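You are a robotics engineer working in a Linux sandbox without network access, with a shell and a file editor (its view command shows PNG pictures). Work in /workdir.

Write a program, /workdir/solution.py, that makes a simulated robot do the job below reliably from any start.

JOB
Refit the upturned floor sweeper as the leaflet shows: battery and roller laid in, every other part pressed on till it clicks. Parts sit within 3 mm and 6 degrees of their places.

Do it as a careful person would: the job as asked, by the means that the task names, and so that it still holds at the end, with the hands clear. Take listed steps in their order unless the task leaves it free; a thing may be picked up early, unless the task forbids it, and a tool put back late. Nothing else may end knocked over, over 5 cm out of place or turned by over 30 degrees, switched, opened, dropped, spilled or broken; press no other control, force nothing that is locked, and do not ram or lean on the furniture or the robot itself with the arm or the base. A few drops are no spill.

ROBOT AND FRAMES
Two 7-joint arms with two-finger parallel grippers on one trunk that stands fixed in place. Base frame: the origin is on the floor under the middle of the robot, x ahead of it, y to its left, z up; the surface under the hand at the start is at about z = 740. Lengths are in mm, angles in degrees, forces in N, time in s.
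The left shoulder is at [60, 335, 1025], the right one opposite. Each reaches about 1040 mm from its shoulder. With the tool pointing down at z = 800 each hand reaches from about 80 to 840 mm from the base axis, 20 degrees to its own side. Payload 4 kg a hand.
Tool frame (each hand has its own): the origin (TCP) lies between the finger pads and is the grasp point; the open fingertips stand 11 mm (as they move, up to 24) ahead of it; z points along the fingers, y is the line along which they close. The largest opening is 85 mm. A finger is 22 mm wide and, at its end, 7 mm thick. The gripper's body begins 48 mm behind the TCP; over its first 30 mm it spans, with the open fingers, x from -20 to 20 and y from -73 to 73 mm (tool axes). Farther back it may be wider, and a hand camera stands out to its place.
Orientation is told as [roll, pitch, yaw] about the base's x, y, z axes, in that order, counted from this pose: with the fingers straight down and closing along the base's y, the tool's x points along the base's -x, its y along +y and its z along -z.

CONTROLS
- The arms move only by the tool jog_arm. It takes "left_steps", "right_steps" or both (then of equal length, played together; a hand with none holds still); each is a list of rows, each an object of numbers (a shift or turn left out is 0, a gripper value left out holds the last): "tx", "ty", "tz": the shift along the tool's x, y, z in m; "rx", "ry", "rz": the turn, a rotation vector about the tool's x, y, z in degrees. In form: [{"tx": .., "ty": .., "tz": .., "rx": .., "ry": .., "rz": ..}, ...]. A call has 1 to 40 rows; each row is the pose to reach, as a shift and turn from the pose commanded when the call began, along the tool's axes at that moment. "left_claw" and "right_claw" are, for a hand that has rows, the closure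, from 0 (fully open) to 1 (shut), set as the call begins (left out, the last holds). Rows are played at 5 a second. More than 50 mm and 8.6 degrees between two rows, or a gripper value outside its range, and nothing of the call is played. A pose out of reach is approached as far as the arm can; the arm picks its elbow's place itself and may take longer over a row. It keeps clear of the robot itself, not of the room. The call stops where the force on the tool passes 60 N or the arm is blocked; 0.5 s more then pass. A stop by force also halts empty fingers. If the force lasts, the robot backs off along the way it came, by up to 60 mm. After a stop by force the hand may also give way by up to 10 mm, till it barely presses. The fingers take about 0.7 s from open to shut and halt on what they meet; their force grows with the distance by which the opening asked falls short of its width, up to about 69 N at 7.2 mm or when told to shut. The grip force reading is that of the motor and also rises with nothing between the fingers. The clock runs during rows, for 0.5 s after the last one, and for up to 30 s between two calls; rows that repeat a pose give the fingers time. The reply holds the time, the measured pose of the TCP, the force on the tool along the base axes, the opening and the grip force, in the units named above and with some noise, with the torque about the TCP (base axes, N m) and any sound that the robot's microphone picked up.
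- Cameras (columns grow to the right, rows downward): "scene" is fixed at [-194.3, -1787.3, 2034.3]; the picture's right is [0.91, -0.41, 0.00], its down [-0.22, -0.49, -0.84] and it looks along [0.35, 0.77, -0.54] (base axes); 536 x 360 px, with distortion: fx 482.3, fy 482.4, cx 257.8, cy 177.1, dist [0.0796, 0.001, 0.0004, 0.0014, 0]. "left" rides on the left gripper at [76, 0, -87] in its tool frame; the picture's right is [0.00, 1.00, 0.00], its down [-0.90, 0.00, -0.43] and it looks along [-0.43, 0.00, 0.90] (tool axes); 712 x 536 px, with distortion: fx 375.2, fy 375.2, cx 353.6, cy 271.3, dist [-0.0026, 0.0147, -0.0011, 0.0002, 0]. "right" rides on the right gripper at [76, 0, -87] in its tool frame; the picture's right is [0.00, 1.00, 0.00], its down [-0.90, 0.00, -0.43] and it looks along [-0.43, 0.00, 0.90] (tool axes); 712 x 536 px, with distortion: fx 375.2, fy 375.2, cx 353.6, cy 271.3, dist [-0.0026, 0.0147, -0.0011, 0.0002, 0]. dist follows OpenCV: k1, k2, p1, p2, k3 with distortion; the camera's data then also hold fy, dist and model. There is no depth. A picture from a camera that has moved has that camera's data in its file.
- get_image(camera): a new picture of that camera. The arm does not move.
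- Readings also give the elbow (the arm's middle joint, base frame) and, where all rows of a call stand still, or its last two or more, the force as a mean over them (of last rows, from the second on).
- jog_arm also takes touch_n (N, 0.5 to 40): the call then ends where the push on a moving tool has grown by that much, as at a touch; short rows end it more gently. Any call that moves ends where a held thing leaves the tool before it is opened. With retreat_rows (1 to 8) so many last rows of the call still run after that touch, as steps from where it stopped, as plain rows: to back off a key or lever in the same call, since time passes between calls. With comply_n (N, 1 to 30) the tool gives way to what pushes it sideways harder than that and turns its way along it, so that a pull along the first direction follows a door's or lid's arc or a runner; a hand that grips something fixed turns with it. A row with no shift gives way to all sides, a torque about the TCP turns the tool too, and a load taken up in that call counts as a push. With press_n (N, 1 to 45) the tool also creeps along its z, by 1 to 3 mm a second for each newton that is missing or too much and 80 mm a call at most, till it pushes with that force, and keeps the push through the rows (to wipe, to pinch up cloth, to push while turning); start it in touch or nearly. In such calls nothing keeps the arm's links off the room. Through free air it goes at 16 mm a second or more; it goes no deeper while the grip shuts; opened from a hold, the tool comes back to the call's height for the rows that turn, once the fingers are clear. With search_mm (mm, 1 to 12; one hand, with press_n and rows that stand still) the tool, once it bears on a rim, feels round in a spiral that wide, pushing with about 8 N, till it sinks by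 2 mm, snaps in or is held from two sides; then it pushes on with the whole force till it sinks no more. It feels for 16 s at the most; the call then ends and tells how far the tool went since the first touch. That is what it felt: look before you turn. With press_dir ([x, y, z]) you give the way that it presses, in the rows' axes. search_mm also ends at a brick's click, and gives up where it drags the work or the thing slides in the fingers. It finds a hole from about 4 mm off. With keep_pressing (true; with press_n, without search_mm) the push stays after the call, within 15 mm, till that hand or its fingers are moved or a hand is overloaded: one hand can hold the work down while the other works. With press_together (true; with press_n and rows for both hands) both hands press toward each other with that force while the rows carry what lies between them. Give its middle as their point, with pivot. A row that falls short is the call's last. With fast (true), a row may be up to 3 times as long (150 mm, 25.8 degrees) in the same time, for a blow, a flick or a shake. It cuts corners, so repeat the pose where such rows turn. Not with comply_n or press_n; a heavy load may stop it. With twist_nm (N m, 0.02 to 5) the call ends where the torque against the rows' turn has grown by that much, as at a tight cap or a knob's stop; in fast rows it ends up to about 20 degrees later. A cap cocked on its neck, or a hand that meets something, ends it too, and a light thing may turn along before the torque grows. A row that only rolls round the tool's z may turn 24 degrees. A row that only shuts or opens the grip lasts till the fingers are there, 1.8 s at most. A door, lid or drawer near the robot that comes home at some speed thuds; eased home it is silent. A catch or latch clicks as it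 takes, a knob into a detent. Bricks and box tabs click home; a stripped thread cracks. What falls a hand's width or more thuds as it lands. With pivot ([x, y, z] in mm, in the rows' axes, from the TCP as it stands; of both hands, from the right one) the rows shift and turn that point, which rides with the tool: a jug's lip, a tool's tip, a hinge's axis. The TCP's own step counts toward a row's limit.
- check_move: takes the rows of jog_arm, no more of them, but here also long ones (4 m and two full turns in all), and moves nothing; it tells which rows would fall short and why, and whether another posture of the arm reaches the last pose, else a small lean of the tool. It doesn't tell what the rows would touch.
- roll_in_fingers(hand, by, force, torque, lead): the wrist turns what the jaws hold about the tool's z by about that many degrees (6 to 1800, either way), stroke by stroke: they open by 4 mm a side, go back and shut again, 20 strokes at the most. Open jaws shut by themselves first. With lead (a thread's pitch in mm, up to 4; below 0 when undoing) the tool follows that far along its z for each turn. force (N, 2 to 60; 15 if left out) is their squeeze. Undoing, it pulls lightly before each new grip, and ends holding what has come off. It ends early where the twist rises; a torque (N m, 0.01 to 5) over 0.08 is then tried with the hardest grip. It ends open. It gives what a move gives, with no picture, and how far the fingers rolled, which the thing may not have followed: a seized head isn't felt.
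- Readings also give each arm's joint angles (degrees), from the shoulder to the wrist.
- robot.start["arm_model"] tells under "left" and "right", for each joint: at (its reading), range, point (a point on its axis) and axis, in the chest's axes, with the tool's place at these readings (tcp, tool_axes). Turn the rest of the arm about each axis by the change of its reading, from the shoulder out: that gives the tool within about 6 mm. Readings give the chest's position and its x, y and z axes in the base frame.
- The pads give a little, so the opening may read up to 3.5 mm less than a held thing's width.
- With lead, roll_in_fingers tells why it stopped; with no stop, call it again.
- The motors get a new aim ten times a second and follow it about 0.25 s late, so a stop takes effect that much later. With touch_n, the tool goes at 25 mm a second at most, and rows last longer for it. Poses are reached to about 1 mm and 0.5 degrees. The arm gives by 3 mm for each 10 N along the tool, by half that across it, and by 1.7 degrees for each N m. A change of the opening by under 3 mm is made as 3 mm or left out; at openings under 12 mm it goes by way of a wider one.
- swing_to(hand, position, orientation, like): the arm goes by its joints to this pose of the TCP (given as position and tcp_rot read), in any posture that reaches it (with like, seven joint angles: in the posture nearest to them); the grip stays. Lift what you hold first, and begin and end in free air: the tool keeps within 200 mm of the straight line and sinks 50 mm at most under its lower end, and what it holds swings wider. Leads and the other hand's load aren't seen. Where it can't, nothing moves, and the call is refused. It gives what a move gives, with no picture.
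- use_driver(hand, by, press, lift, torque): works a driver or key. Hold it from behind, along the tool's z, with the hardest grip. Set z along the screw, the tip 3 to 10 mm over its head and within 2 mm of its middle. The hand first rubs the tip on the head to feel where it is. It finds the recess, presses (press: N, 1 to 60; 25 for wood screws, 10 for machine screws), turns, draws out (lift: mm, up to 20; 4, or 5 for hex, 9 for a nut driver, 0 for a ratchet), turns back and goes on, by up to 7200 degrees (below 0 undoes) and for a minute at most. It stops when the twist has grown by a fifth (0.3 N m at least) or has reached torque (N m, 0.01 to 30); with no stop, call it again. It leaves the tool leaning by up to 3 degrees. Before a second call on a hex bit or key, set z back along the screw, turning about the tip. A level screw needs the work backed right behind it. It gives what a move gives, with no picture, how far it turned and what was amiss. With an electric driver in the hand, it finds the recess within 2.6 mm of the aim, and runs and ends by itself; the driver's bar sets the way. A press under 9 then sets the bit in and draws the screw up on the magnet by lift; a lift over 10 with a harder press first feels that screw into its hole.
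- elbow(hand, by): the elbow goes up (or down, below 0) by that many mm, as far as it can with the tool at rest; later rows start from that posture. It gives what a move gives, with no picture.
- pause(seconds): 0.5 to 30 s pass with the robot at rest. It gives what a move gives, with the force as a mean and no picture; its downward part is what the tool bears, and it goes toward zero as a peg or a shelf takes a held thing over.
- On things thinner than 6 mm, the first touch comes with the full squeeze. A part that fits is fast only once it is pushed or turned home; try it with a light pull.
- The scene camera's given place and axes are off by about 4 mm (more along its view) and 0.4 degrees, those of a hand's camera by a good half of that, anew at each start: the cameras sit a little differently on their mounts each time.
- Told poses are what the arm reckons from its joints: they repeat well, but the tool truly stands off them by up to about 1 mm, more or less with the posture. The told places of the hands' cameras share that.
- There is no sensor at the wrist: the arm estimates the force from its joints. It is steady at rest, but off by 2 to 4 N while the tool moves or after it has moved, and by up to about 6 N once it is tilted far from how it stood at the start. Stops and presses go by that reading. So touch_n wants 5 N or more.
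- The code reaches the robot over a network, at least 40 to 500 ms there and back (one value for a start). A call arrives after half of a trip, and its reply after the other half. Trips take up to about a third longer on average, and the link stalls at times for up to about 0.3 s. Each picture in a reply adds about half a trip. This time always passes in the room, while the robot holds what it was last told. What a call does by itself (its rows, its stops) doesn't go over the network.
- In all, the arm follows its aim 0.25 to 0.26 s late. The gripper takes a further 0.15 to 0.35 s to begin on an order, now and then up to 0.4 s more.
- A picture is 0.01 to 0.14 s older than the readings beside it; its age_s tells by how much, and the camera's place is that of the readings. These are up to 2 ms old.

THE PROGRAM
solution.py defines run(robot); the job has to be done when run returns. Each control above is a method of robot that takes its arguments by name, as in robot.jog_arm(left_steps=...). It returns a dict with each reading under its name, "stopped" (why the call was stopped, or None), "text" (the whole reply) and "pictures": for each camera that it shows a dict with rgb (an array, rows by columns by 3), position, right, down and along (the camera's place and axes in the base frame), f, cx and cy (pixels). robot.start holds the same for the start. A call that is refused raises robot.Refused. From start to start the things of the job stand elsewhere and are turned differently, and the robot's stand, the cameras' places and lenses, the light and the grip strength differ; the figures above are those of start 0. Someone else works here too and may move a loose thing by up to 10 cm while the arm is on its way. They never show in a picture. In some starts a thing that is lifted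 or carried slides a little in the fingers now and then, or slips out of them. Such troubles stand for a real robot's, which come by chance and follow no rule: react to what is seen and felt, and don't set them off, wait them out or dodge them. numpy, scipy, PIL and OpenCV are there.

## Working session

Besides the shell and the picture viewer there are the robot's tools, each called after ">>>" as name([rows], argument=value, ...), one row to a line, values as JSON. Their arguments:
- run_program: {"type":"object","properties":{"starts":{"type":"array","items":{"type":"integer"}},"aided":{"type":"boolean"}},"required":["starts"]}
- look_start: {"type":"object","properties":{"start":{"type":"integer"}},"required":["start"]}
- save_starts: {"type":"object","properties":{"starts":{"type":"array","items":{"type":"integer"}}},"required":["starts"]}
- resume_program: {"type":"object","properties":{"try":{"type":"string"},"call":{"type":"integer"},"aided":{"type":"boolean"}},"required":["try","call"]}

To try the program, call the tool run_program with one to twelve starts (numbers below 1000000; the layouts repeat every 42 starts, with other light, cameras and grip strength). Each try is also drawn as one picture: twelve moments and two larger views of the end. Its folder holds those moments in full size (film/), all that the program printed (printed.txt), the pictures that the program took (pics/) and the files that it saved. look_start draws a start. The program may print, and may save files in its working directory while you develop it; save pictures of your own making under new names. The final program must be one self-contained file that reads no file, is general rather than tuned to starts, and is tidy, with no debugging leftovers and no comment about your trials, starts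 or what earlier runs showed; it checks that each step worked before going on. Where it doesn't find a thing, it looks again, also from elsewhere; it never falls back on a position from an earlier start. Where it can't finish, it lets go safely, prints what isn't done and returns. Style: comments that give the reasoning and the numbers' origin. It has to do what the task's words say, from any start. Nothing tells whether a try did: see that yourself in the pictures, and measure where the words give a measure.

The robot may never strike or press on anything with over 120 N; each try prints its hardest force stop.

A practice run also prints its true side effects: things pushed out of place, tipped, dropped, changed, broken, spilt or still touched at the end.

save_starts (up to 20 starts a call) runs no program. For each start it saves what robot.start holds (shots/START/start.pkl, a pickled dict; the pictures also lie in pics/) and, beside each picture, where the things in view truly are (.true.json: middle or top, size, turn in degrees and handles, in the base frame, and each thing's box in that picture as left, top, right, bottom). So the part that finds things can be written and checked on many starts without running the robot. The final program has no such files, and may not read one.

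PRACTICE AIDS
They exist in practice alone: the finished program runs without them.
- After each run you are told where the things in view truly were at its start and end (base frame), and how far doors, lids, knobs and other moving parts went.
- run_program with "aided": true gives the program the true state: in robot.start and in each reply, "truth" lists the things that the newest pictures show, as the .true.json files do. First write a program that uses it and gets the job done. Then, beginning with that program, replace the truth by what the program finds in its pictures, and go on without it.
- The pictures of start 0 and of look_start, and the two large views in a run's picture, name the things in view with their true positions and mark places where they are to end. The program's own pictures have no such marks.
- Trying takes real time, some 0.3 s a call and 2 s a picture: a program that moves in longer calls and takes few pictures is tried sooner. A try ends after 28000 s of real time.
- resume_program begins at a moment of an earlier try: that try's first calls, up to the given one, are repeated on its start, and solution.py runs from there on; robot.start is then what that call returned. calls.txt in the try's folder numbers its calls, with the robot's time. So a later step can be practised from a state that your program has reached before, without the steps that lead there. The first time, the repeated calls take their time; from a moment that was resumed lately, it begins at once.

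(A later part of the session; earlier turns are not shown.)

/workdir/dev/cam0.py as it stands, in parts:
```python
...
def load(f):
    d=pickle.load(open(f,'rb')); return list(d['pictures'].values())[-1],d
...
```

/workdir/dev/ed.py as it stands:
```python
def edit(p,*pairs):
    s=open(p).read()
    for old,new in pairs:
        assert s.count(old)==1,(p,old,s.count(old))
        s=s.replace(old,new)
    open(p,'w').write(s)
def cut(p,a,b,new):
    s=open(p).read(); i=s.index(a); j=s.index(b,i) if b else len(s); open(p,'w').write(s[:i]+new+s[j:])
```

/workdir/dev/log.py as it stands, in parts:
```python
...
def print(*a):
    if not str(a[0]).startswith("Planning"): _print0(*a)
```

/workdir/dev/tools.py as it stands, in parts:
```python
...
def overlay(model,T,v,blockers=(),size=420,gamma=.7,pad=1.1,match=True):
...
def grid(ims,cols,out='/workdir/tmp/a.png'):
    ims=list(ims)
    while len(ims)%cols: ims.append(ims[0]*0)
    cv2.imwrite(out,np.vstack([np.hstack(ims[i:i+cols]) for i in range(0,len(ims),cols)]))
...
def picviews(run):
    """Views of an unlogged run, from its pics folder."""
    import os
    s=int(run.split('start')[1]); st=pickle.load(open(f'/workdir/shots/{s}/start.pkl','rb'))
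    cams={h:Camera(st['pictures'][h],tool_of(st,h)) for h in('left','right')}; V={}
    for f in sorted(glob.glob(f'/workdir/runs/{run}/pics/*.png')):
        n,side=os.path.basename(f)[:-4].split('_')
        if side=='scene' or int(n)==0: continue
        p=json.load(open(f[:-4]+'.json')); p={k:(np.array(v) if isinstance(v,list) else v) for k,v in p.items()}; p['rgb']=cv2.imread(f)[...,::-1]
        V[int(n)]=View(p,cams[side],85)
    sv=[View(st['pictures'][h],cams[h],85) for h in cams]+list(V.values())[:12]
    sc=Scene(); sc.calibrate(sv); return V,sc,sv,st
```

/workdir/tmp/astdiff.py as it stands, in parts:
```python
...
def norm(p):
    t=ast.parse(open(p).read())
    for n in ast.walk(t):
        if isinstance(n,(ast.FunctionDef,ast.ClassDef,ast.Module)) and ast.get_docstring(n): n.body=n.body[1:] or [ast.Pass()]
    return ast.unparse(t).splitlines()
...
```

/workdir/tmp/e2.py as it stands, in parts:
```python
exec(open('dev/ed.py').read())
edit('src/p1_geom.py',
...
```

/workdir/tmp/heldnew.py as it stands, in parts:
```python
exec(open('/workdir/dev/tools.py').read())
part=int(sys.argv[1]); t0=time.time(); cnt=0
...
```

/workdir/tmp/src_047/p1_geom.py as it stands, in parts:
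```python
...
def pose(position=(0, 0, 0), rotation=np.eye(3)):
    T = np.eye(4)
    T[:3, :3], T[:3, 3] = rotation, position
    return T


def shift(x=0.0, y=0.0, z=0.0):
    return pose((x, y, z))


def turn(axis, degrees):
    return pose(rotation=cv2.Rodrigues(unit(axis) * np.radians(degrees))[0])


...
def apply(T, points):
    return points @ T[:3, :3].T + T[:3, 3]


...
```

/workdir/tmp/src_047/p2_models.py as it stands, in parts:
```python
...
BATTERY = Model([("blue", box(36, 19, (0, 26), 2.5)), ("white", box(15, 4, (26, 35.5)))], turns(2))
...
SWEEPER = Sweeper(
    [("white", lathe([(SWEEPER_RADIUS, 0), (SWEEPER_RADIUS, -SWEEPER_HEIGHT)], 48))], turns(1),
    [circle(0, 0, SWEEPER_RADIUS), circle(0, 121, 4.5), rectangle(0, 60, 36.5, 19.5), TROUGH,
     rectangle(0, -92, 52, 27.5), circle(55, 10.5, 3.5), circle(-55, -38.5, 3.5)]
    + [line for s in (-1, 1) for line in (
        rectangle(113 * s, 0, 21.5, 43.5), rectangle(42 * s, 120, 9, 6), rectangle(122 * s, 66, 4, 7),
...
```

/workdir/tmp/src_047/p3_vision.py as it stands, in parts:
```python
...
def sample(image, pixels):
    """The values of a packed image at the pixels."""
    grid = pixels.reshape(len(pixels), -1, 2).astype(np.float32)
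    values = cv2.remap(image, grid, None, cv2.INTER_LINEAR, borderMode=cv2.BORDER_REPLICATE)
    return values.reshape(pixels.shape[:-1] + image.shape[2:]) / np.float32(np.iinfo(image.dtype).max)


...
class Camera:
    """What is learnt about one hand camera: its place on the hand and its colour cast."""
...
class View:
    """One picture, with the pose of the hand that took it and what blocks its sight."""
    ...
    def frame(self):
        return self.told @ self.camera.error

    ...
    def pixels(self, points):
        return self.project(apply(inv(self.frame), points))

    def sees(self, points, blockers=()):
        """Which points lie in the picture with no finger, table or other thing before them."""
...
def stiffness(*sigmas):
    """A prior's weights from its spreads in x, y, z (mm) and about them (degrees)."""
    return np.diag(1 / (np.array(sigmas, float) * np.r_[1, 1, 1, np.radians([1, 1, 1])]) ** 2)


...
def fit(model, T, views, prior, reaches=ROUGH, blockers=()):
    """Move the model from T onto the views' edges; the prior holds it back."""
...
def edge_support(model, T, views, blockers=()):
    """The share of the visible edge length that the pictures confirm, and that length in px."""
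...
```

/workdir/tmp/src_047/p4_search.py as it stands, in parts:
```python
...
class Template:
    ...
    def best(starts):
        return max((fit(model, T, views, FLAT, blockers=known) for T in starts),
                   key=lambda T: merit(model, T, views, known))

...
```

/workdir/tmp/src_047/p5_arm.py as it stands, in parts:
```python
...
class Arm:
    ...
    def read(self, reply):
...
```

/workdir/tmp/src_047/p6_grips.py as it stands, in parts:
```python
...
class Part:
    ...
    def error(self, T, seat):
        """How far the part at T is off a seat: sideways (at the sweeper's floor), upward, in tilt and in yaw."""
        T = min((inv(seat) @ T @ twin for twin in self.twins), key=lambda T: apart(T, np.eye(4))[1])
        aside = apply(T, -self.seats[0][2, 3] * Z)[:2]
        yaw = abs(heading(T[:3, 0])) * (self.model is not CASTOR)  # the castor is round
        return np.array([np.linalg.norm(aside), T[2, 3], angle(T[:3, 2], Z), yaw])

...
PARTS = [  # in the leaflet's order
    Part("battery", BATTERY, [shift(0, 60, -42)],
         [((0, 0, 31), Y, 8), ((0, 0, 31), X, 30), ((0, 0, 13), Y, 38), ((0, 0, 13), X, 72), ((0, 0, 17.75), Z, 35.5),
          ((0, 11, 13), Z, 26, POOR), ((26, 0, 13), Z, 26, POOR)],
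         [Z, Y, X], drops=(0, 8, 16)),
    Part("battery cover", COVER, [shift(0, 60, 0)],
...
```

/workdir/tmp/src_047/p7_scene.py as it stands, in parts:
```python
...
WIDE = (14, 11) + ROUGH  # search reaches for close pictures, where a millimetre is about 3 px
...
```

```bash
cd /workdir && cmp solution.py tmp/final_048.py && echo same && ls runs/048_start368 runs/048_start368/film && for d in runs/048_*; do echo "$d: $(cat $d/printed.txt | tr '\n' ' ')"; done
cat > tmp/endcheck.py <<'EOF'
import numpy as np,sys
# sweeper(x,y,yaw); then roller, cover, guard, drive, brush, drive, brush, castor as (x,y,z,yaw), copied from the replies
def check(D):
    seats={'roller':([(0,-14)],802,360),'cover':([(0,60)],814,180),'guard':([(0,-14)],812,180),'drive':([(113,0),(-113,0)],806,180),'brush':([(90,99),(-90,99)],812,120),'castor':([(0,121)],815,None)}
    for s,(sw,*parts) in D.items():
        a=np.radians(sw[2]); R=np.array([[np.cos(a),-np.sin(a)],[np.sin(a),np.cos(a)]]); worst=[0,0,0]
        for name,p in zip('roller cover guard drive brush drive brush castor'.split(),parts):
            xy,z,sym=seats[name]; loc=R.T@(np.array(p[:2])-sw[:2]); dy=0 if sym is None else (p[3]-sw[2]+sym/2)%sym-sym/2
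            if name=='brush':  # its told middle lies 9 mm off the hub, along an arm
                b=np.radians(p[3]-sw[2]); loc=loc-9.5*np.array([-np.sin(b),np.cos(b)]); xy=[(90,89),(-90,89)]
            worst=np.maximum(worst,[min(np.linalg.norm(loc-q) for q in xy),abs(p[2]-z),abs(dy)])
        print(s,'worst aside %.1f mm, height %.0f mm, yaw %.0f deg'%tuple(worst))
if __name__=='__main__': check({
368:[(693,-24,-89),(679,-24,802,-89),(753,-24,814,-89),(679,-25,812,91),(692,89,806,91),(791,67,812,-89),(695,-137,806,90),(793,-113,812,-90),(814,-23,815,0)],
369:[(585,29,-88),(571,28,802,-88),(645,31,814,-88),(571,28,812,92),(581,142,806,92),(681,122,812,-89),(589,-84,806,-88),(687,-58,812,-89),(706,33,815,0)],
370:[(525,12,-89),(511,12,802,-89),(585,13,814,-89),(511,12,812,91),(524,125,806,91),(623,104,812,-90),(527,-101,806,-89),(626,-76,812,-89),(646,14,815,0)],
371:[(512,60,-88),(498,60,802,-88),(572,62,814,-89),(498,60,812,92),(509,173,806,92),(608,153,812,-88),(515,-53,806,-88),(613,-27,812,-89),(633,64,815,0)],
372:[(618,-48,-93),(604,-48,802,-93),(678,-52,814,-93),(604,-47,812,87),(625,65,806,-93),(722,36,812,-92),(612,-161,806,-93),(712,-144,812,-94),(739,-55,815,0)],
373:[(544,-32,-89),(531,-33,802,-89),(604,-30,814,-88),(530,-32,812,92),(541,81,806,92),(641,61,812,-88),(547,-145,806,-89),(645,-119,812,-89),(665,-29,815,0)],
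374:[(595,29,-94),(580,30,802,-95),(655,24,814,-94),(581,30,812,86),(604,142,806,86),(700,111,812,-95),(586,-84,806,-95),(686,-68,812,-95),(715,20,815,0)],
375:[(535,56,-87),(520,56,802,-87),(595,59,814,-87),(521,55,812,93),(529,169,806,93),(628,150,812,-90),(541,-57,806,93),(638,-28,812,-86),(656,62,815,0)],
376:[(532,-39,-95),(518,-37,802,-95),(592,-44,814,-95),(518,-38,812,85),(541,74,806,-94),(638,43,812,-95),(523,-152,806,-95),(623,-137,812,-94),(653,-49,815,0)],
377:[(614,-42,-94),(600,-40,802,-94),(674,-46,814,-94),(600,-41,812,86),(621,71,806,87),(718,42,812,-94),(607,-154,806,-94),(707,-138,812,-93),(735,-49,815,0)],
378:[(658,-70,-85),(645,-71,802,-85),(718,-65,814,95),(644,-71,812,95),(649,43,806,-85),(749,28,812,-86),(668,-183,806,95),(764,-151,812,-86),(779,-60,815,0)],
379:[(518,21,101),(531,24,802,101),(459,10,814,-79),(531,24,812,101),(497,132,806,-80),(421,85,812,-140),(539,-90,806,-79),(451,-74,812,-20),(399,-1,815,0)]})
EOF
python tmp/endcheck.py
```

```text
same
runs/048_start368:
calls.txt
film
film.png
pics
printed.txt
solution.py

runs/048_start368/film:
00_0s.png
01_30s.png
02_54s.png
03_111s.png
04_174s.png
05_219s.png
06_259s.png
07_326s.png
08_407s.png
09_506s.png
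10_602s.png
11_726s.png
runs/048_start368: Planning again: the drive unit slipped out of the fingers. 
runs/048_start369: 
runs/048_start370: 
runs/048_start371: Planning again: the ball castor does not sit in the fingers as thought. 
runs/048_start372: 
runs/048_start373: Planning again: the drive unit lies otherwise than planned. 
runs/048_start374: Planning again: the ball castor lies otherwise than planned. 
runs/048_start375: Planning again: the drive unit is not where it was. 
runs/048_start376: 
runs/048_start377: Planning again: the battery is not where it was. 
runs/048_start378: 
runs/048_start379: Planning again: the drive unit is not where it was. 
368 worst aside 1.3 mm, height 0 mm, yaw 1 deg
369 worst aside 0.7 mm, height 0 mm, yaw 1 deg
370 worst aside 1.2 mm, height 0 mm, yaw 1 deg
371 worst aside 0.9 mm, height 0 mm, yaw 1 deg
372 worst aside 1.3 mm, height 0 mm, yaw 1 deg
373 worst aside 1.6 mm, height 0 mm, yaw 1 deg
374 worst aside 1.2 mm, height 0 mm, yaw 1 deg
375 worst aside 1.3 mm, height 0 mm, yaw 3 deg
376 worst aside 1.0 mm, height 0 mm, yaw 1 deg
377 worst aside 1.5 mm, height 0 mm, yaw 1 deg
378 worst aside 1.0 mm, height 0 mm, yaw 1 deg
379 worst aside 1.4 mm, height 0 mm, yaw 1 deg
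```

View /workdir/runs/048_start379/film.png

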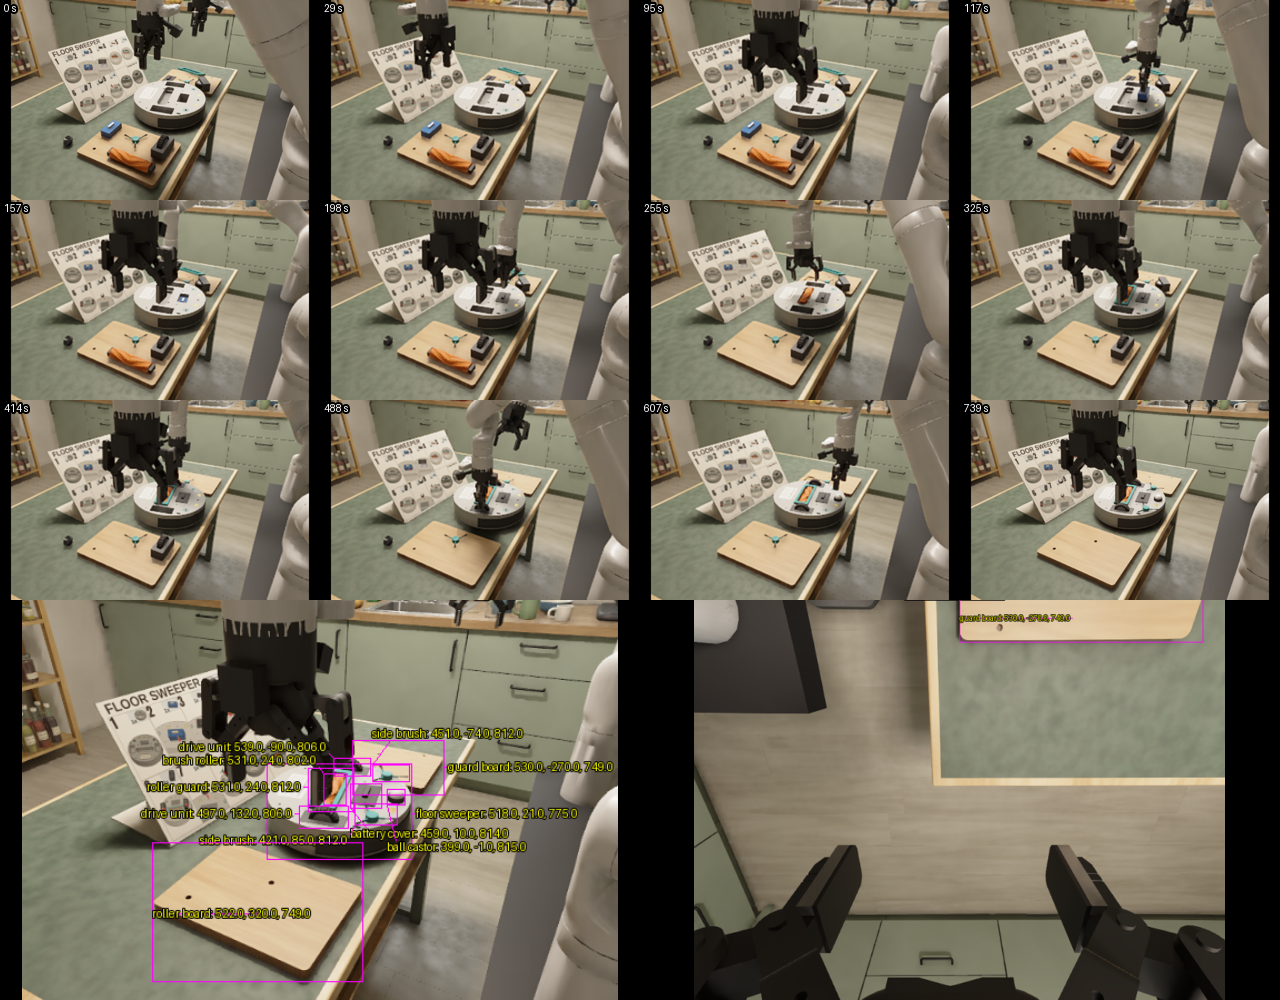

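```bash
cd /workdir && head -c 600 runs/048_start368/calls.txt; echo; sed -n '27,48p' runs/048_start368/calls.txt | cut -c1-90; ls runs/048_start368/pics | grep png | sed -n '14,26p' | tr '\n' ' '
```

```text
1 4.0 s jog_arm
2 6.3 s jog_arm
3 6.4 s get_image
4 10.1 s jog_arm
5 10.2 s get_image
6 13.8 s jog_arm
7 13.9 s get_image
8 17.9 s jog_arm
9 18.0 s get_image
10 22.1 s jog_arm
11 22.1 s get_image
12 26.2 s jog_arm
13 26.3 s get_image
14 30.3 s jog_arm
15 33.9 s jog_arm
16 34.0 s get_image
17 37.6 s jog_arm
18 37.7 s get_image
19 41.3 s jog_arm
20 41.4 s get_image
21 45.5 s jog_arm
22 45.6 s get_image
23 49.6 s jog_arm
24 49.8 s get_image
25 53.8 s jog_arm
26 53.9 s get_image
27 87.8 s jog_arm
28 91.8 s jog_arm
29 91.9 s get_image
30 95.2 s jog_arm
31 95.2 s get_image
32 99.3 s jog_arm
33 99.4 
27 87.8 s jog_arm
28 91.8 s jog_arm
29 91.9 s get_image
30 95.2 s jog_arm
31 95.2 s get_image
32 99.3 s jog_arm
33 99.4 s get_image
34 104.1 s jog_arm
35 104.2 s get_image
36 107.9 s jog_arm
37 108.0 s get_image
38 111.0 s jog_arm
39 111.1 s get_image
40 115.8 s jog_arm
41 119.8 s jog_arm
42 119.9 s get_image
43 123.2 s jog_arm
44 123.3 s get_image
45 127.3 s jog_arm
46 127.6 s get_image
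47 132.2 s jog_arm
48 132.3 s get_image
030_right.png 033_right.png 037_left.png 040_left.png 042_left.png 045_left.png 047_left.png 050_left.png 054_right.png 056_right.png 059_right.png 061_right.png 064_right.png 
```

```bash
cd /workdir && cat > tmp/batcheck.py <<'EOF'
"""For each try: the last close picture of the battery lying free in its well, and its pose against the sweeper."""
exec(open('/workdir/dev/tools.py').read())
import os
def check(run,sw):
    S=shift(sw[0],sw[1],810)@turn(Z,sw[2]); seat=PARTS[0].seats[0]; best=None
    files=[f for f in sorted(glob.glob(f'/workdir/runs/{run}/pics/*.png')) if 'scene' not in f][14:60]
    for f in files:
        p=json.load(open(f[:-4]+'.json')); p={k:(np.array(v) if isinstance(v,list) else v) for k,v in p.items()}; p['rgb']=cv2.imread(f)[...,::-1]
        cam=Camera.__new__(Camera); cam.bias=np.eye(4); cam.error=np.eye(4); cam.white=np.ones(3,np.float32)
        cam.mount=pose((76,0,-87),np.array([[0,1,0],[-.9,0,-.43],[-.43,0,.9]]).T/[1,.9974,.9974])
        v=View(p,cam,85); pt=apply(S@seat,26*Z)
        if not v.sees(pt[None])[0] or np.linalg.norm(v.frame[:3,3]-pt)>260: continue
        T=fit(SWEEPER,S,[v],stiffness(10,10,1.5,.5,.5,5),reaches=WIDE)
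        if edge_support(SWEEPER,T,[v])[0]<.55: continue
        B=fit(BATTERY,T@seat,[v],stiffness(5,5,2,3,3,5),reaches=WIDE,blockers=[(SWEEPER,T)]); s,l=edge_support(BATTERY,B,[v],[(SWEEPER,T)])
        if s>.5 and (best is None or s*l>best[0]): best=(s*l,s,T,B,v,os.path.basename(f))
    _,s,T,B,v,name=best
    print(run,name,'support %.2f'%s,'aside, up, tilt, yaw',PARTS[0].error(B,T@seat).round(1))
    return overlay(BATTERY,B,v,[(SWEEPER,T)],size=200,pad=1.3)
args=sys.argv[2:]
grid([check(f'{sys.argv[1]}_start{a.split(",")[0]}',list(map(float,a.split(',')[1:]))) for a in args],6)
EOF
OMP_NUM_THREADS=1 python tmp/batcheck.py 048 368,681,-26,-90 369,578,28,-88 370,525,12,-89 371,512,60,-88 372,611,-47,-92 373,542,-32,-88 374,586,23,-96 375,535,55,-88 376,532,-39,-95 377,606,-41,-93 378,649,-70,-86 379,517,21,100
```

```text
048_start368 122_right.png support 0.61 aside, up, tilt, yaw [ 2.2 47.2  3.7  0. ]
048_start369 057_left.png support 0.75 aside, up, tilt, yaw [ 0.9 -2.   1.1  0.6]
048_start370 055_left.png support 0.73 aside, up, tilt, yaw [ 1.7 -4.9  3.2  0.6]
048_start371 055_left.png support 0.75 aside, up, tilt, yaw [ 2.1 -4.7  3.4  1.7]
048_start372 064_left.png support 0.85 aside, up, tilt, yaw [ 0.3 -1.6  0.2  0.2]
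048_start373 058_left.png support 0.74 aside, up, tilt, yaw [ 0.6 -0.5  0.4  0.1]
048_start374 054_left.png support 0.83 aside, up, tilt, yaw [ 0.2 -1.3  0.9  0.5]
048_start375 057_left.png support 0.82 aside, up, tilt, yaw [ 0.6 -1.1  0.8  0.4]
048_start376 140_right.png support 0.60 aside, up, tilt, yaw [ 3.6 39.7  7.9  0. ]
048_start377 154_right.png support 0.63 aside, up, tilt, yaw [ 3.4 39.7  8.4  0.3]
048_start378 057_left.png support 0.83 aside, up, tilt, yaw [ 0.4 -1.   0.9  0.2]
048_start379 055_left.png support 0.75 aside, up, tilt, yaw [ 1.9 -5.   2.8  1.2]
```

```bash
cd /workdir && python - <<'EOF'
exec(open('dev/ed.py').read())
edit('tmp/batcheck.py',("        if s>.5 and (best is None or s*l>best[0]): best=(s*l,s,T,B,v,os.path.basename(f))",
"""        px=sample(v.rgb,v.pixels(apply(T@seat,np.array([[25,0,26],[-25,0,26.]]))))
        blue=(px[:,2]>1.15*px[:,0]).all()   # the battery's top shows, so the cover isn't on yet
        if blue and s>.5 and (best is None or s>best[0]): best=(s,s,T,B,v,os.path.basename(f))"""))
EOF
OMP_NUM_THREADS=1 python tmp/batcheck.py 048 368,681,-26,-90 369,578,28,-88 370,525,12,-89 371,512,60,-88 372,611,-47,-92 373,542,-32,-88 374,586,23,-96 375,535,55,-88 376,532,-39,-95 377,606,-41,-93 378,649,-70,-86 379,517,21,100
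```

```text
048_start368 085_left.png support 0.85 aside, up, tilt, yaw [ 0.6 -0.7  0.6  0.1]
048_start369 057_left.png support 0.75 aside, up, tilt, yaw [ 0.9 -2.   1.1  0.6]
048_start370 055_left.png support 0.73 aside, up, tilt, yaw [ 1.7 -4.9  3.2  0.6]
048_start371 055_left.png support 0.75 aside, up, tilt, yaw [ 2.1 -4.7  3.4  1.7]
048_start372 064_left.png support 0.85 aside, up, tilt, yaw [ 0.3 -1.6  0.2  0.2]
048_start373 058_left.png support 0.74 aside, up, tilt, yaw [ 0.6 -0.5  0.4  0.1]
048_start374 054_left.png support 0.83 aside, up, tilt, yaw [ 0.2 -1.3  0.9  0.5]
048_start375 057_left.png support 0.82 aside, up, tilt, yaw [ 0.6 -1.1  0.8  0.4]
048_start376 057_left.png support 0.83 aside, up, tilt, yaw [ 0.4 -1.   0.8  0.6]
048_start377 066_left.png support 0.83 aside, up, tilt, yaw [ 0.2 -1.5  0.5  0.1]
048_start378 057_left.png support 0.83 aside, up, tilt, yaw [ 0.4 -1.   0.9  0.2]
048_start379 055_left.png support 0.75 aside, up, tilt, yaw [ 1.9 -5.   2.8  1.2]
```

View /workdir/tmp/a.png

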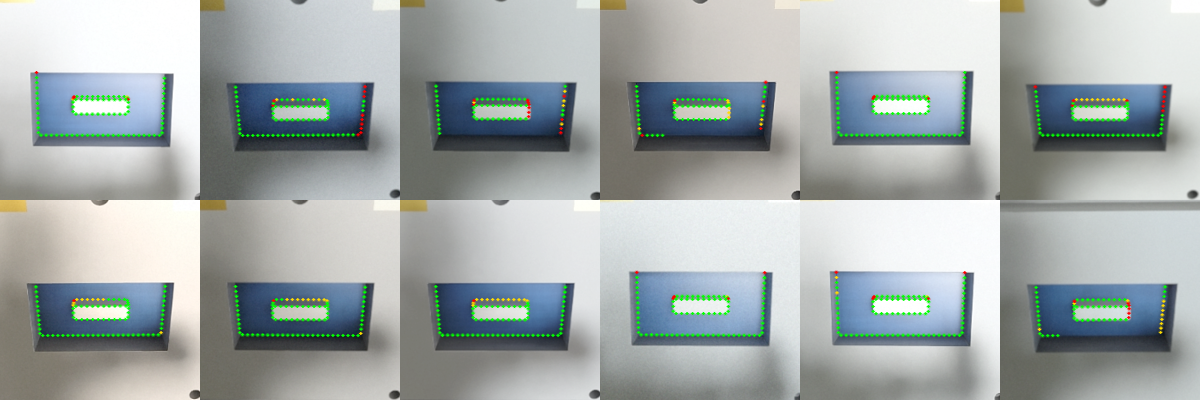

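>>> run_program(starts=[380,381,382,383,384,385,386,387,388,389,390,391])

```text
start 380: the program ran to its end; ended at 758 s after 325 calls; force stops 0; side effects: none; picture: runs/049_start380/film.png
truly, at the start (base frame, mm): floor sweeper middle [584.0, -14.0, 775.0], turned -93.0 degrees; battery pack middle [683.0, 225.0, 776.0], turned -90.0 degrees; brush roller middle [488.0, 480.0, 757.0], turned 174.0 degrees; battery cover middle [694.0, -280.0, 761.0], turned -93.0 degrees; roller guard middle [547.0, -374.0, 759.0], turned -3.0 degrees; drive unit middle [439.0, 261.0, 779.0], turned 139.0 degrees; side brush middle [591.0, 225.0, 759.0], turned -90.0 degrees; drive unit middle [487.0, -268.0, 788.0], turned -3.0 degrees; side brush middle [603.0, -275.0, 759.0], turned -93.0 degrees; ball castor middle [796.0, 326.0, 757.0], turned 74.0 degrees; roller board middle [580.0, 260.0, 749.0], turned -90.0 degrees; guard board middle [590.0, -314.0, 749.0], turned -93.0 degrees
truly, at the end (base frame, mm): floor sweeper middle [584.0, -14.0, 775.0], turned -93.0 degrees; brush roller middle [570.0, -13.0, 802.0], turned -93.0 degrees; battery cover middle [644.0, -17.0, 814.0], turned -93.0 degrees; roller guard middle [570.0, -13.0, 812.0], turned 87.0 degrees; drive unit middle [590.0, 99.0, 806.0], turned 87.0 degrees; side brush middle [688.0, 70.0, 812.0], turned -93.0 degrees; drive unit middle [577.0, -126.0, 806.0], turned -94.0 degrees; side brush middle [677.0, -109.0, 812.0], turned -94.0 degrees; ball castor middle [705.0, -21.0, 815.0], turned 137.0 degrees; guard board middle [590.0, -314.0, 749.0], turned -93.0 degrees; roller board middle [580.0, 260.0, 749.0], turned -90.0 degrees
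Planning again: the ball castor does not sit in the fingers as thought.

start 381: the program ran to its end; ended at 858 s after 352 calls; force stops 0; side effects: none; picture: runs/049_start381/film.png
truly, at the start (base frame, mm): floor sweeper middle [572.0, -23.0, 775.0], turned -92.0 degrees; battery pack middle [616.0, 217.0, 776.0], turned -92.0 degrees; brush roller middle [487.0, 361.0, 774.0], turned -103.0 degrees; battery cover middle [644.0, -267.0, 761.0], turned -84.0 degrees; roller guard middle [514.0, -383.0, 759.0], turned 6.0 degrees; drive unit middle [399.0, 223.0, 779.0], turned 80.0 degrees; side brush middle [524.0, 220.0, 759.0], turned -92.0 degrees; drive unit middle [431.0, -279.0, 779.0], turned -88.0 degrees; side brush middle [554.0, -277.0, 759.0], turned -84.0 degrees; ball castor middle [681.0, 421.0, 757.0], turned -107.0 degrees; roller board middle [514.0, 255.0, 749.0], turned -92.0 degrees; guard board middle [547.0, -317.0, 749.0], turned -84.0 degrees
truly, at the end (base frame, mm): floor sweeper middle [577.0, -24.0, 775.0], turned -92.0 degrees; brush roller middle [563.0, -24.0, 802.0], turned -93.0 degrees; battery cover middle [637.0, -27.0, 814.0], turned -92.0 degrees; roller guard middle [563.0, -24.0, 812.0], turned 88.0 degrees; drive unit middle [582.0, 89.0, 806.0], turned -93.0 degrees; side brush middle [679.0, 61.0, 812.0], turned -92.0 degrees; drive unit middle [572.0, -137.0, 806.0], turned -93.0 degrees; side brush middle [656.0, -108.0, 812.0], turned 28.0 degrees; ball castor middle [698.0, -29.0, 815.0], turned 93.0 degrees; guard board middle [548.0, -318.0, 749.0], turned -84.0 degrees; roller board middle [514.0, 255.0, 749.0], turned -92.0 degrees
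Planning again: the fingers did not close on the battery as planned.
Planning again: the drive unit slipped out of the fingers.
Planning again: the drive unit slipped out of the fingers.

start 382: the program ran to its end; ended at 667 s after 292 calls; force stops 0; side effects: none; picture: runs/049_start382/film.png
truly, at the start (base frame, mm): floor sweeper middle [513.0, 3.0, 775.0], turned -92.0 degrees; battery pack middle [628.0, 274.0, 776.0], turned -96.0 degrees; brush roller middle [615.0, 546.0, 757.0], turned 141.0 degrees; battery cover middle [623.0, -243.0, 761.0], turned -92.0 degrees; roller guard middle [478.0, -341.0, 759.0], turned -2.0 degrees; drive unit middle [389.0, 299.0, 779.0], turned 149.0 degrees; side brush middle [537.0, 284.0, 759.0], turned -96.0 degrees; drive unit middle [415.0, -238.0, 779.0], turned 127.0 degrees; side brush middle [531.0, -241.0, 759.0], turned -92.0 degrees; ball castor middle [636.0, 371.0, 763.0], turned -96.0 degrees; roller board middle [530.0, 320.0, 749.0], turned -96.0 degrees; guard board middle [520.0, -280.0, 749.0], turned -92.0 degrees; sweeper leaflet middle [844.0, 27.0, 873.0], turned -97.0 degrees
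truly, at the end (base frame, mm): floor sweeper middle [507.0, -1.0, 775.0], turned -94.0 degrees; brush roller middle [493.0, 1.0, 802.0], turned -94.0 degrees; battery cover middle [566.0, -5.0, 814.0], turned -94.0 degrees; roller guard middle [493.0, 0.0, 812.0], turned 86.0 degrees; drive unit middle [514.0, 112.0, 806.0], turned -94.0 degrees; side brush middle [611.0, 83.0, 812.0], turned -94.0 degrees; drive unit middle [499.0, -113.0, 806.0], turned 86.0 degrees; side brush middle [599.0, -97.0, 812.0], turned -94.0 degrees; ball castor middle [627.0, -9.0, 815.0], turned -135.0 degrees; roller board middle [530.0, 320.0, 749.0], turned -96.0 degrees; guard board middle [520.0, -280.0, 749.0], turned -92.0 degrees

start 383: the program ran to its end; ended at 684 s after 292 calls; force stops 0; side effects: none; picture: runs/049_start383/film.png
truly, at the start (base frame, mm): floor sweeper middle [614.0, 9.0, 775.0], turned -90.0 degrees; battery pack middle [677.0, 267.0, 776.0], turned -88.0 degrees; brush roller middle [551.0, 453.0, 757.0], turned 179.0 degrees; battery cover middle [697.0, -227.0, 761.0], turned -90.0 degrees; roller guard middle [555.0, -329.0, 759.0], turned 0.0 degrees; drive unit middle [473.0, 283.0, 779.0], turned 93.0 degrees; side brush middle [585.0, 263.0, 759.0], turned -88.0 degrees; drive unit middle [466.0, -231.0, 779.0], turned 115.0 degrees; side brush middle [605.0, -227.0, 759.0], turned -90.0 degrees; ball castor middle [671.0, 364.0, 763.0], turned -88.0 degrees; guard board middle [595.0, -267.0, 749.0], turned -90.0 degrees; roller board middle [573.0, 298.0, 749.0], turned -88.0 degrees; sweeper leaflet middle [884.0, -9.0, 873.0], turned -92.0 degrees
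truly, at the end (base frame, mm): floor sweeper middle [618.0, 10.0, 775.0], turned -90.0 degrees; brush roller middle [604.0, 10.0, 802.0], turned -90.0 degrees; battery cover middle [678.0, 10.0, 814.0], turned 90.0 degrees; roller guard middle [604.0, 10.0, 812.0], turned 90.0 degrees; drive unit middle [619.0, 123.0, 806.0], turned 90.0 degrees; side brush middle [717.0, 100.0, 812.0], turned -90.0 degrees; drive unit middle [618.0, -103.0, 806.0], turned -90.0 degrees; side brush middle [717.0, -80.0, 812.0], turned -90.0 degrees; ball castor middle [739.0, 10.0, 815.0], turned -107.0 degrees; roller board middle [573.0, 298.0, 749.0], turned -88.0 degrees; guard board middle [595.0, -267.0, 749.0], turned -90.0 degrees
truly, parts that move: pizza box right front ear turns from 90 (shut) to 0 (open) degrees: -0 at the start, -0 to -0 on the way, -0 at the end

start 384: the program ran to its end; ended at 778 s after 303 calls; force stops 0; side effects: none; picture: runs/049_start384/film.png
truly, at the start (base frame, mm): floor sweeper middle [499.0, 25.0, 775.0], turned 177.0 degrees; battery pack middle [633.0, 275.0, 776.0], turned -90.0 degrees; brush roller middle [419.0, 380.0, 775.0], turned 76.0 degrees; battery cover middle [643.0, -223.0, 761.0], turned -92.0 degrees; roller guard middle [498.0, -321.0, 759.0], turned -2.0 degrees; drive unit middle [405.0, 237.0, 779.0], turned 173.0 degrees; side brush middle [541.0, 275.0, 759.0], turned -90.0 degrees; drive unit middle [417.0, -246.0, 779.0], turned 163.0 degrees; side brush middle [552.0, -220.0, 759.0], turned -92.0 degrees; ball castor middle [630.0, 372.0, 763.0], turned -90.0 degrees; guard board middle [540.0, -260.0, 749.0], turned -92.0 degrees; roller board middle [530.0, 310.0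, 749.0], turned -90.0 degrees; sweeper leaflet middle [843.0, -27.0, 873.0], turned -86.0 degrees
truly, at the end (base frame, mm): floor sweeper middle [500.0, 25.0, 775.0], turned 176.0 degrees; brush roller middle [500.0, 39.0, 802.0], turned 177.0 degrees; battery cover middle [496.0, -35.0, 814.0], turned 176.0 degrees; roller guard middle [501.0, 39.0, 812.0], turned -4.0 degrees; drive unit middle [613.0, 18.0, 806.0], turned -4.0 degrees; side brush middle [584.0, -79.0, 812.0], turned 176.0 degrees; drive unit middle [387.0, 32.0, 806.0], turned 177.0 degrees; side brush middle [414.0, -53.0, 812.0], turned -64.0 degrees; ball castor middle [492.0, -96.0, 815.0], turned -122.0 degrees; roller board middle [530.0, 310.0, 749.0], turned -90.0 degrees; guard board middle [540.0, -260.0, 749.0], turned -92.0 degrees
truly, parts that move: pizza box right front ear turns from 90 (shut) to 0 (open) degrees: -0 at the start, -0 to -0 on the way, -0 at the end

start 385: the program ran to its end; ended at 703 s after 301 calls; force stops 0; side effects: none; picture: runs/049_start385/film.png
truly, at the start (base frame, mm): floor sweeper middle [610.0, -34.0, 775.0], turned -91.0 degrees; battery pack middle [730.0, 218.0, 776.0], turned -100.0 degrees; brush roller middle [617.0, 362.0, 775.0], turned 174.0 degrees; battery cover middle [724.0, -271.0, 761.0], turned -86.0 degrees; roller guard middle [540.0, -425.0, 759.0], turned 137.0 degrees; drive unit middle [519.0, 264.0, 779.0], turned 102.0 degrees; side brush middle [639.0, 234.0, 759.0], turned -100.0 degrees; drive unit middle [490.0, -290.0, 779.0], turned -176.0 degrees; side brush middle [633.0, -278.0, 759.0], turned -86.0 degrees; ball castor middle [736.0, 360.0, 762.0], turned 38.0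 degrees; guard board middle [625.0, -318.0, 749.0], turned -86.0 degrees; roller board middle [635.0, 270.0, 749.0], turned -100.0 degrees
truly, at the end (base frame, mm): floor sweeper middle [615.0, -33.0, 775.0], turned -91.0 degrees; brush roller middle [601.0, -33.0, 802.0], turned -91.0 degrees; battery cover middle [675.0, -35.0, 814.0], turned -91.0 degrees; roller guard middle [601.0, -33.0, 812.0], turned -91.0 degrees; drive unit middle [617.0, 80.0, 806.0], turned -91.0 degrees; side brush middle [716.0, 55.0, 812.0], turned -92.0 degrees; drive unit middle [613.0, -146.0, 806.0], turned -91.0 degrees; side brush middle [712.0, -125.0, 812.0], turned -92.0 degrees; ball castor middle [736.0, -36.0, 815.0], turned 29.0 degrees; guard board middle [625.0, -318.0, 749.0], turned -86.0 degrees
Planning again: the drive unit is not where it was.

start 386: the program ran to its end; ended at 699 s after 299 calls; force stops 0; side effects: none; picture: runs/049_start386/film.png
truly, at the start (base frame, mm): floor sweeper middle [607.0, 109.0, 775.0], turned -94.0 degrees; battery pack middle [671.0, 358.0, 776.0], turned -94.0 degrees; brush roller middle [557.0, 456.0, 775.0], turned 172.0 degrees; battery cover middle [673.0, -143.0, 761.0], turned -93.0 degrees; roller guard middle [526.0, -237.0, 759.0], turned -3.0 degrees; drive unit middle [429.0, 345.0, 779.0], turned 123.0 degrees; side brush middle [579.0, 365.0, 759.0], turned -94.0 degrees; drive unit middle [662.0, -257.0, 779.0], turned -62.0 degrees; side brush middle [582.0, -138.0, 759.0], turned -93.0 degrees; ball castor middle [675.0, 455.0, 763.0], turned -94.0 degrees; guard board middle [569.0, -177.0, 749.0], turned -93.0 degrees; roller board middle [571.0, 400.0, 749.0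], turned -94.0 degrees
truly, at the end (base frame, mm): floor sweeper middle [610.0, 110.0, 775.0], turned -93.0 degrees; brush roller middle [596.0, 111.0, 802.0], turned -93.0 degrees; battery cover middle [670.0, 107.0, 814.0], turned -93.0 degrees; roller guard middle [596.0, 111.0, 812.0], turned 87.0 degrees; drive unit middle [603.0, -2.0, 806.0], turned 87.0 degrees; side brush middle [713.0, 194.0, 812.0], turned -94.0 degrees; drive unit middle [616.0, 223.0, 806.0], turned 86.0 degrees; side brush middle [703.0, 15.0, 812.0], turned -94.0 degrees; ball castor middle [730.0, 103.0, 815.0], turned -101.0 degrees; roller board middle [571.0, 401.0, 749.0], turned -94.0 degrees
truly, parts that move: pizza box right front ear turns from 90 (shut) to 0 (open) degrees: -0 at the start, -0 to -0 on the way, -0 at the end

start 387: the program ran to its end; ended at 789 s after 292 calls; force stops 0; side effects: none; picture: runs/049_start387/film.png
truly, at the start (base frame, mm): floor sweeper middle [641.0, 8.0, 775.0], turned -87.0 degrees; battery pack middle [730.0, 255.0, 776.0], turned -100.0 degrees; brush roller middle [575.0, 416.0, 775.0], turned -177.0 degrees; battery cover middle [751.0, -230.0, 761.0], turned -88.0 degrees; roller guard middle [613.0, -337.0, 759.0], turned 2.0 degrees; drive unit middle [514.0, 341.0, 779.0], turned 87.0 degrees; side brush middle [639.0, 271.0, 759.0], turned -100.0 degrees; drive unit middle [744.0, -331.0, 779.0], turned -135.0 degrees; side brush middle [660.0, -233.0, 759.0], turned -88.0 degrees; ball castor middle [744.0, 352.0, 763.0], turned -100.0 degrees; guard board middle [651.0, -274.0, 749.0], turned -88.0 degrees; roller board middle [635.0, 307.0, 749.0], turned -100.0 degrees
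truly, at the end (base frame, mm): floor sweeper middle [651.0, 10.0, 775.0], turned -87.0 degrees; brush roller middle [637.0, 9.0, 802.0], turned -87.0 degrees; battery cover middle [711.0, 12.0, 814.0], turned -87.0 degrees; roller guard middle [637.0, 9.0, 812.0], turned 93.0 degrees; drive unit middle [646.0, 123.0, 806.0], turned 93.0 degrees; side brush middle [746.0, 104.0, 812.0], turned -88.0 degrees; drive unit middle [656.0, -103.0, 806.0], turned -87.0 degrees; side brush middle [754.0, -76.0, 812.0], turned -88.0 degrees; ball castor middle [772.0, 15.0, 815.0], turned -89.0 degrees

start 388: the program ran to its end; ended at 672 s after 294 calls; force stops 0; side effects: none; picture: runs/049_start388/film.png
truly, at the start (base frame, mm): floor sweeper middle [535.0, 56.0, 775.0], turned -89.0 degrees; battery pack middle [615.0, 342.0, 776.0], turned -87.0 degrees; brush roller middle [488.0, 460.0, 775.0], turned 40.0 degrees; battery cover middle [633.0, -187.0, 761.0], turned -92.0 degrees; roller guard middle [399.0, -329.0, 755.0], turned 94.0 degrees; drive unit middle [392.0, 300.0, 779.0], turned 144.0 degrees; side brush middle [523.0, 337.0, 759.0], turned -87.0 degrees; drive unit middle [426.0, -181.0, 788.0], turned -2.0 degrees; side brush middle [542.0, -184.0, 759.0], turned -92.0 degrees; ball castor middle [606.0, 439.0, 763.0], turned -87.0 degrees; roller board middle [510.0, 372.0, 749.0], turned -87.0 degrees; guard board middle [530.0, -224.0, 749.0], turned -92.0 degrees; sweeper leaflet middle [842.0, 138.0, 873.0], turned -101.0 degrees
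truly, at the end (base frame, mm): floor sweeper middle [536.0, 56.0, 775.0], turned -89.0 degrees; brush roller middle [521.0, 56.0, 802.0], turned -89.0 degrees; battery cover middle [596.0, 57.0, 814.0], turned -89.0 degrees; roller guard middle [522.0, 56.0, 812.0], turned 91.0 degrees; drive unit middle [533.0, 169.0, 806.0], turned 91.0 degrees; side brush middle [632.0, 148.0, 812.0], turned -89.0 degrees; drive unit middle [538.0, -57.0, 806.0], turned -89.0 degrees; side brush middle [636.0, -32.0, 812.0], turned -89.0 degrees; ball castor middle [657.0, 59.0, 815.0], turned -112.0 degrees; roller board middle [510.0, 372.0, 749.0], turned -87.0 degrees; guard board middle [530.0, -224.0, 749.0], turned -92.0 degrees
Planning again: the drive unit slipped out of the fingers.

start 389: the program ran to its end; ended at 764 s after 298 calls; force stops 0; side effects: none; picture: runs/049_start389/film.png
truly, at the start (base frame, mm): floor sweeper middle [604.0, -53.0, 775.0], turned -90.0 degrees; battery pack middle [676.0, 241.0, 776.0], turned -88.0 degrees; brush roller middle [524.0, 331.0, 775.0], turned 2.0 degrees; battery cover middle [682.0, -280.0, 761.0], turned -90.0 degrees; roller guard middle [534.0, -431.0, 756.0], turned -17.0 degrees; drive unit middle [469.0, 223.0, 779.0], turned -64.0 degrees; side brush middle [584.0, 237.0, 759.0], turned -88.0 degrees; drive unit middle [702.0, -394.0, 779.0], turned -48.0 degrees; side brush middle [591.0, -280.0, 759.0], turned -90.0 degrees; guard board middle [580.0, -320.0, 749.0], turned -90.0 degrees; roller board middle [572.0, 271.0, 749.0], turned -88.0 degrees
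truly, at the end (base frame, mm): floor sweeper middle [608.0, -54.0, 775.0], turned -91.0 degrees; brush roller middle [594.0, -53.0, 802.0], turned -91.0 degrees; battery cover middle [668.0, -55.0, 814.0], turned -91.0 degrees; roller guard middle [594.0, -53.0, 812.0], turned 89.0 degrees; drive unit middle [610.0, 59.0, 806.0], turned 89.0 degrees; side brush middle [709.0, 34.0, 812.0], turned -92.0 degrees; drive unit middle [606.0, -167.0, 806.0], turned 89.0 degrees; side brush middle [705.0, -146.0, 812.0], turned -91.0 degrees; ball castor middle [729.0, -56.0, 815.0], turned -110.0 degrees; guard board middle [580.0, -320.0, 749.0], turned -90.0 degrees; roller board middle [572.0, 271.0, 749.0], turned -88.0 degrees
Planning again: the roller is not where it was.

start 390: the program ran to its end; ended at 623 s after 277 calls; force stops 0; side effects: none; picture: runs/049_start390/film.png
truly, at the start (base frame, mm): floor sweeper middle [522.0, 13.0, 775.0], turned -94.0 degrees; battery pack middle [623.0, 283.0, 776.0], turned -88.0 degrees; brush roller middle [531.0, 422.0, 773.0], turned -56.0 degrees; battery cover middle [647.0, -244.0, 761.0], turned -94.0 degrees; roller guard middle [445.0, -383.0, 754.0], turned -39.0 degrees; drive unit middle [415.0, 275.0, 788.0], turned 2.0 degrees; side brush middle [531.0, 280.0, 759.0], turned -88.0 degrees; drive unit middle [663.0, -365.0, 779.0], turned -54.0 degrees; side brush middle [555.0, -237.0, 759.0], turned -94.0 degrees; ball castor middle [616.0, 380.0, 763.0], turned -88.0 degrees; guard board middle [542.0, -276.0, 749.0], turned -94.0 degrees; roller board middle [519.0, 314.0, 749.0], turned -88.0 degrees; sweeper leaflet middle [834.0, -11.0, 873.0], turned -87.0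 degrees
truly, at the end (base frame, mm): floor sweeper middle [522.0, 13.0, 775.0], turned -94.0 degrees; brush roller middle [508.0, 14.0, 802.0], turned -94.0 degrees; battery cover middle [582.0, 9.0, 814.0], turned -94.0 degrees; roller guard middle [508.0, 14.0, 812.0], turned 86.0 degrees; drive unit middle [530.0, 126.0, 806.0], turned 86.0 degrees; side brush middle [627.0, 96.0, 812.0], turned -94.0 degrees; drive unit middle [514.0, -100.0, 806.0], turned -94.0 degrees; side brush middle [614.0, -84.0, 812.0], turned -94.0 degrees; ball castor middle [643.0, 5.0, 815.0], turned -111.0 degrees; roller board middle [519.0, 314.0, 749.0], turned -88.0 degrees; guard board middle [542.0, -276.0, 749.0], turned -94.0 degrees

start 391: the program ran to its end; ended at 913 s after 371 calls; force stops 0; side effects: none; picture: runs/049_start391/film.png
truly, at the start (base frame, mm): floor sweeper middle [535.0, -15.0, 775.0], turned -90.0 degrees; battery pack middle [621.0, 228.0, 776.0], turned -91.0 degrees; brush roller middle [363.0, 466.0, 757.0], turned -142.0 degrees; battery cover middle [627.0, -275.0, 761.0], turned -86.0 degrees; roller guard middle [492.0, -386.0, 759.0], turned 4.0 degrees; drive unit middle [374.0, 258.0, 779.0], turned 147.0 degrees; side brush middle [528.0, 230.0, 759.0], turned -91.0 degrees; drive unit middle [644.0, -387.0, 779.0], turned -59.0 degrees; side brush middle [536.0, -281.0, 759.0], turned -86.0 degrees; ball castor middle [586.0, 423.0, 757.0], turned 101.0 degrees; guard board middle [528.0, -321.0, 749.0], turned -86.0 degrees; roller board middle [518.0, 265.0, 749.0], turned -91.0 degrees
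truly, at the end (base frame, mm): floor sweeper middle [536.0, -15.0, 775.0], turned -90.0 degrees; brush roller middle [521.0, -15.0, 802.0], turned -90.0 degrees; battery cover middle [596.0, -15.0, 814.0], turned -90.0 degrees; roller guard middle [522.0, -15.0, 812.0], turned 90.0 degrees; drive unit middle [535.0, 98.0, 806.0], turned 90.0 degrees; side brush middle [634.0, 75.0, 812.0], turned -90.0 degrees; drive unit middle [536.0, -128.0, 806.0], turned 90.0 degrees; side brush middle [634.0, -105.0, 812.0], turned -91.0 degrees; ball castor middle [657.0, -14.0, 815.0], turned -17.0 degrees; guard board middle [528.0, -321.0, 749.0], turned -86.0 degrees; roller board middle [518.0, 265.0, 749.0], turned -91.0 degrees
Planning again: the roller guard slipped out of the fingers.
Planning again: the drive unit lies otherwise than planned.
Planning again: the drive unit slipped out of the fingers.
Planning again: the drive unit slipped out of the fingers.
```

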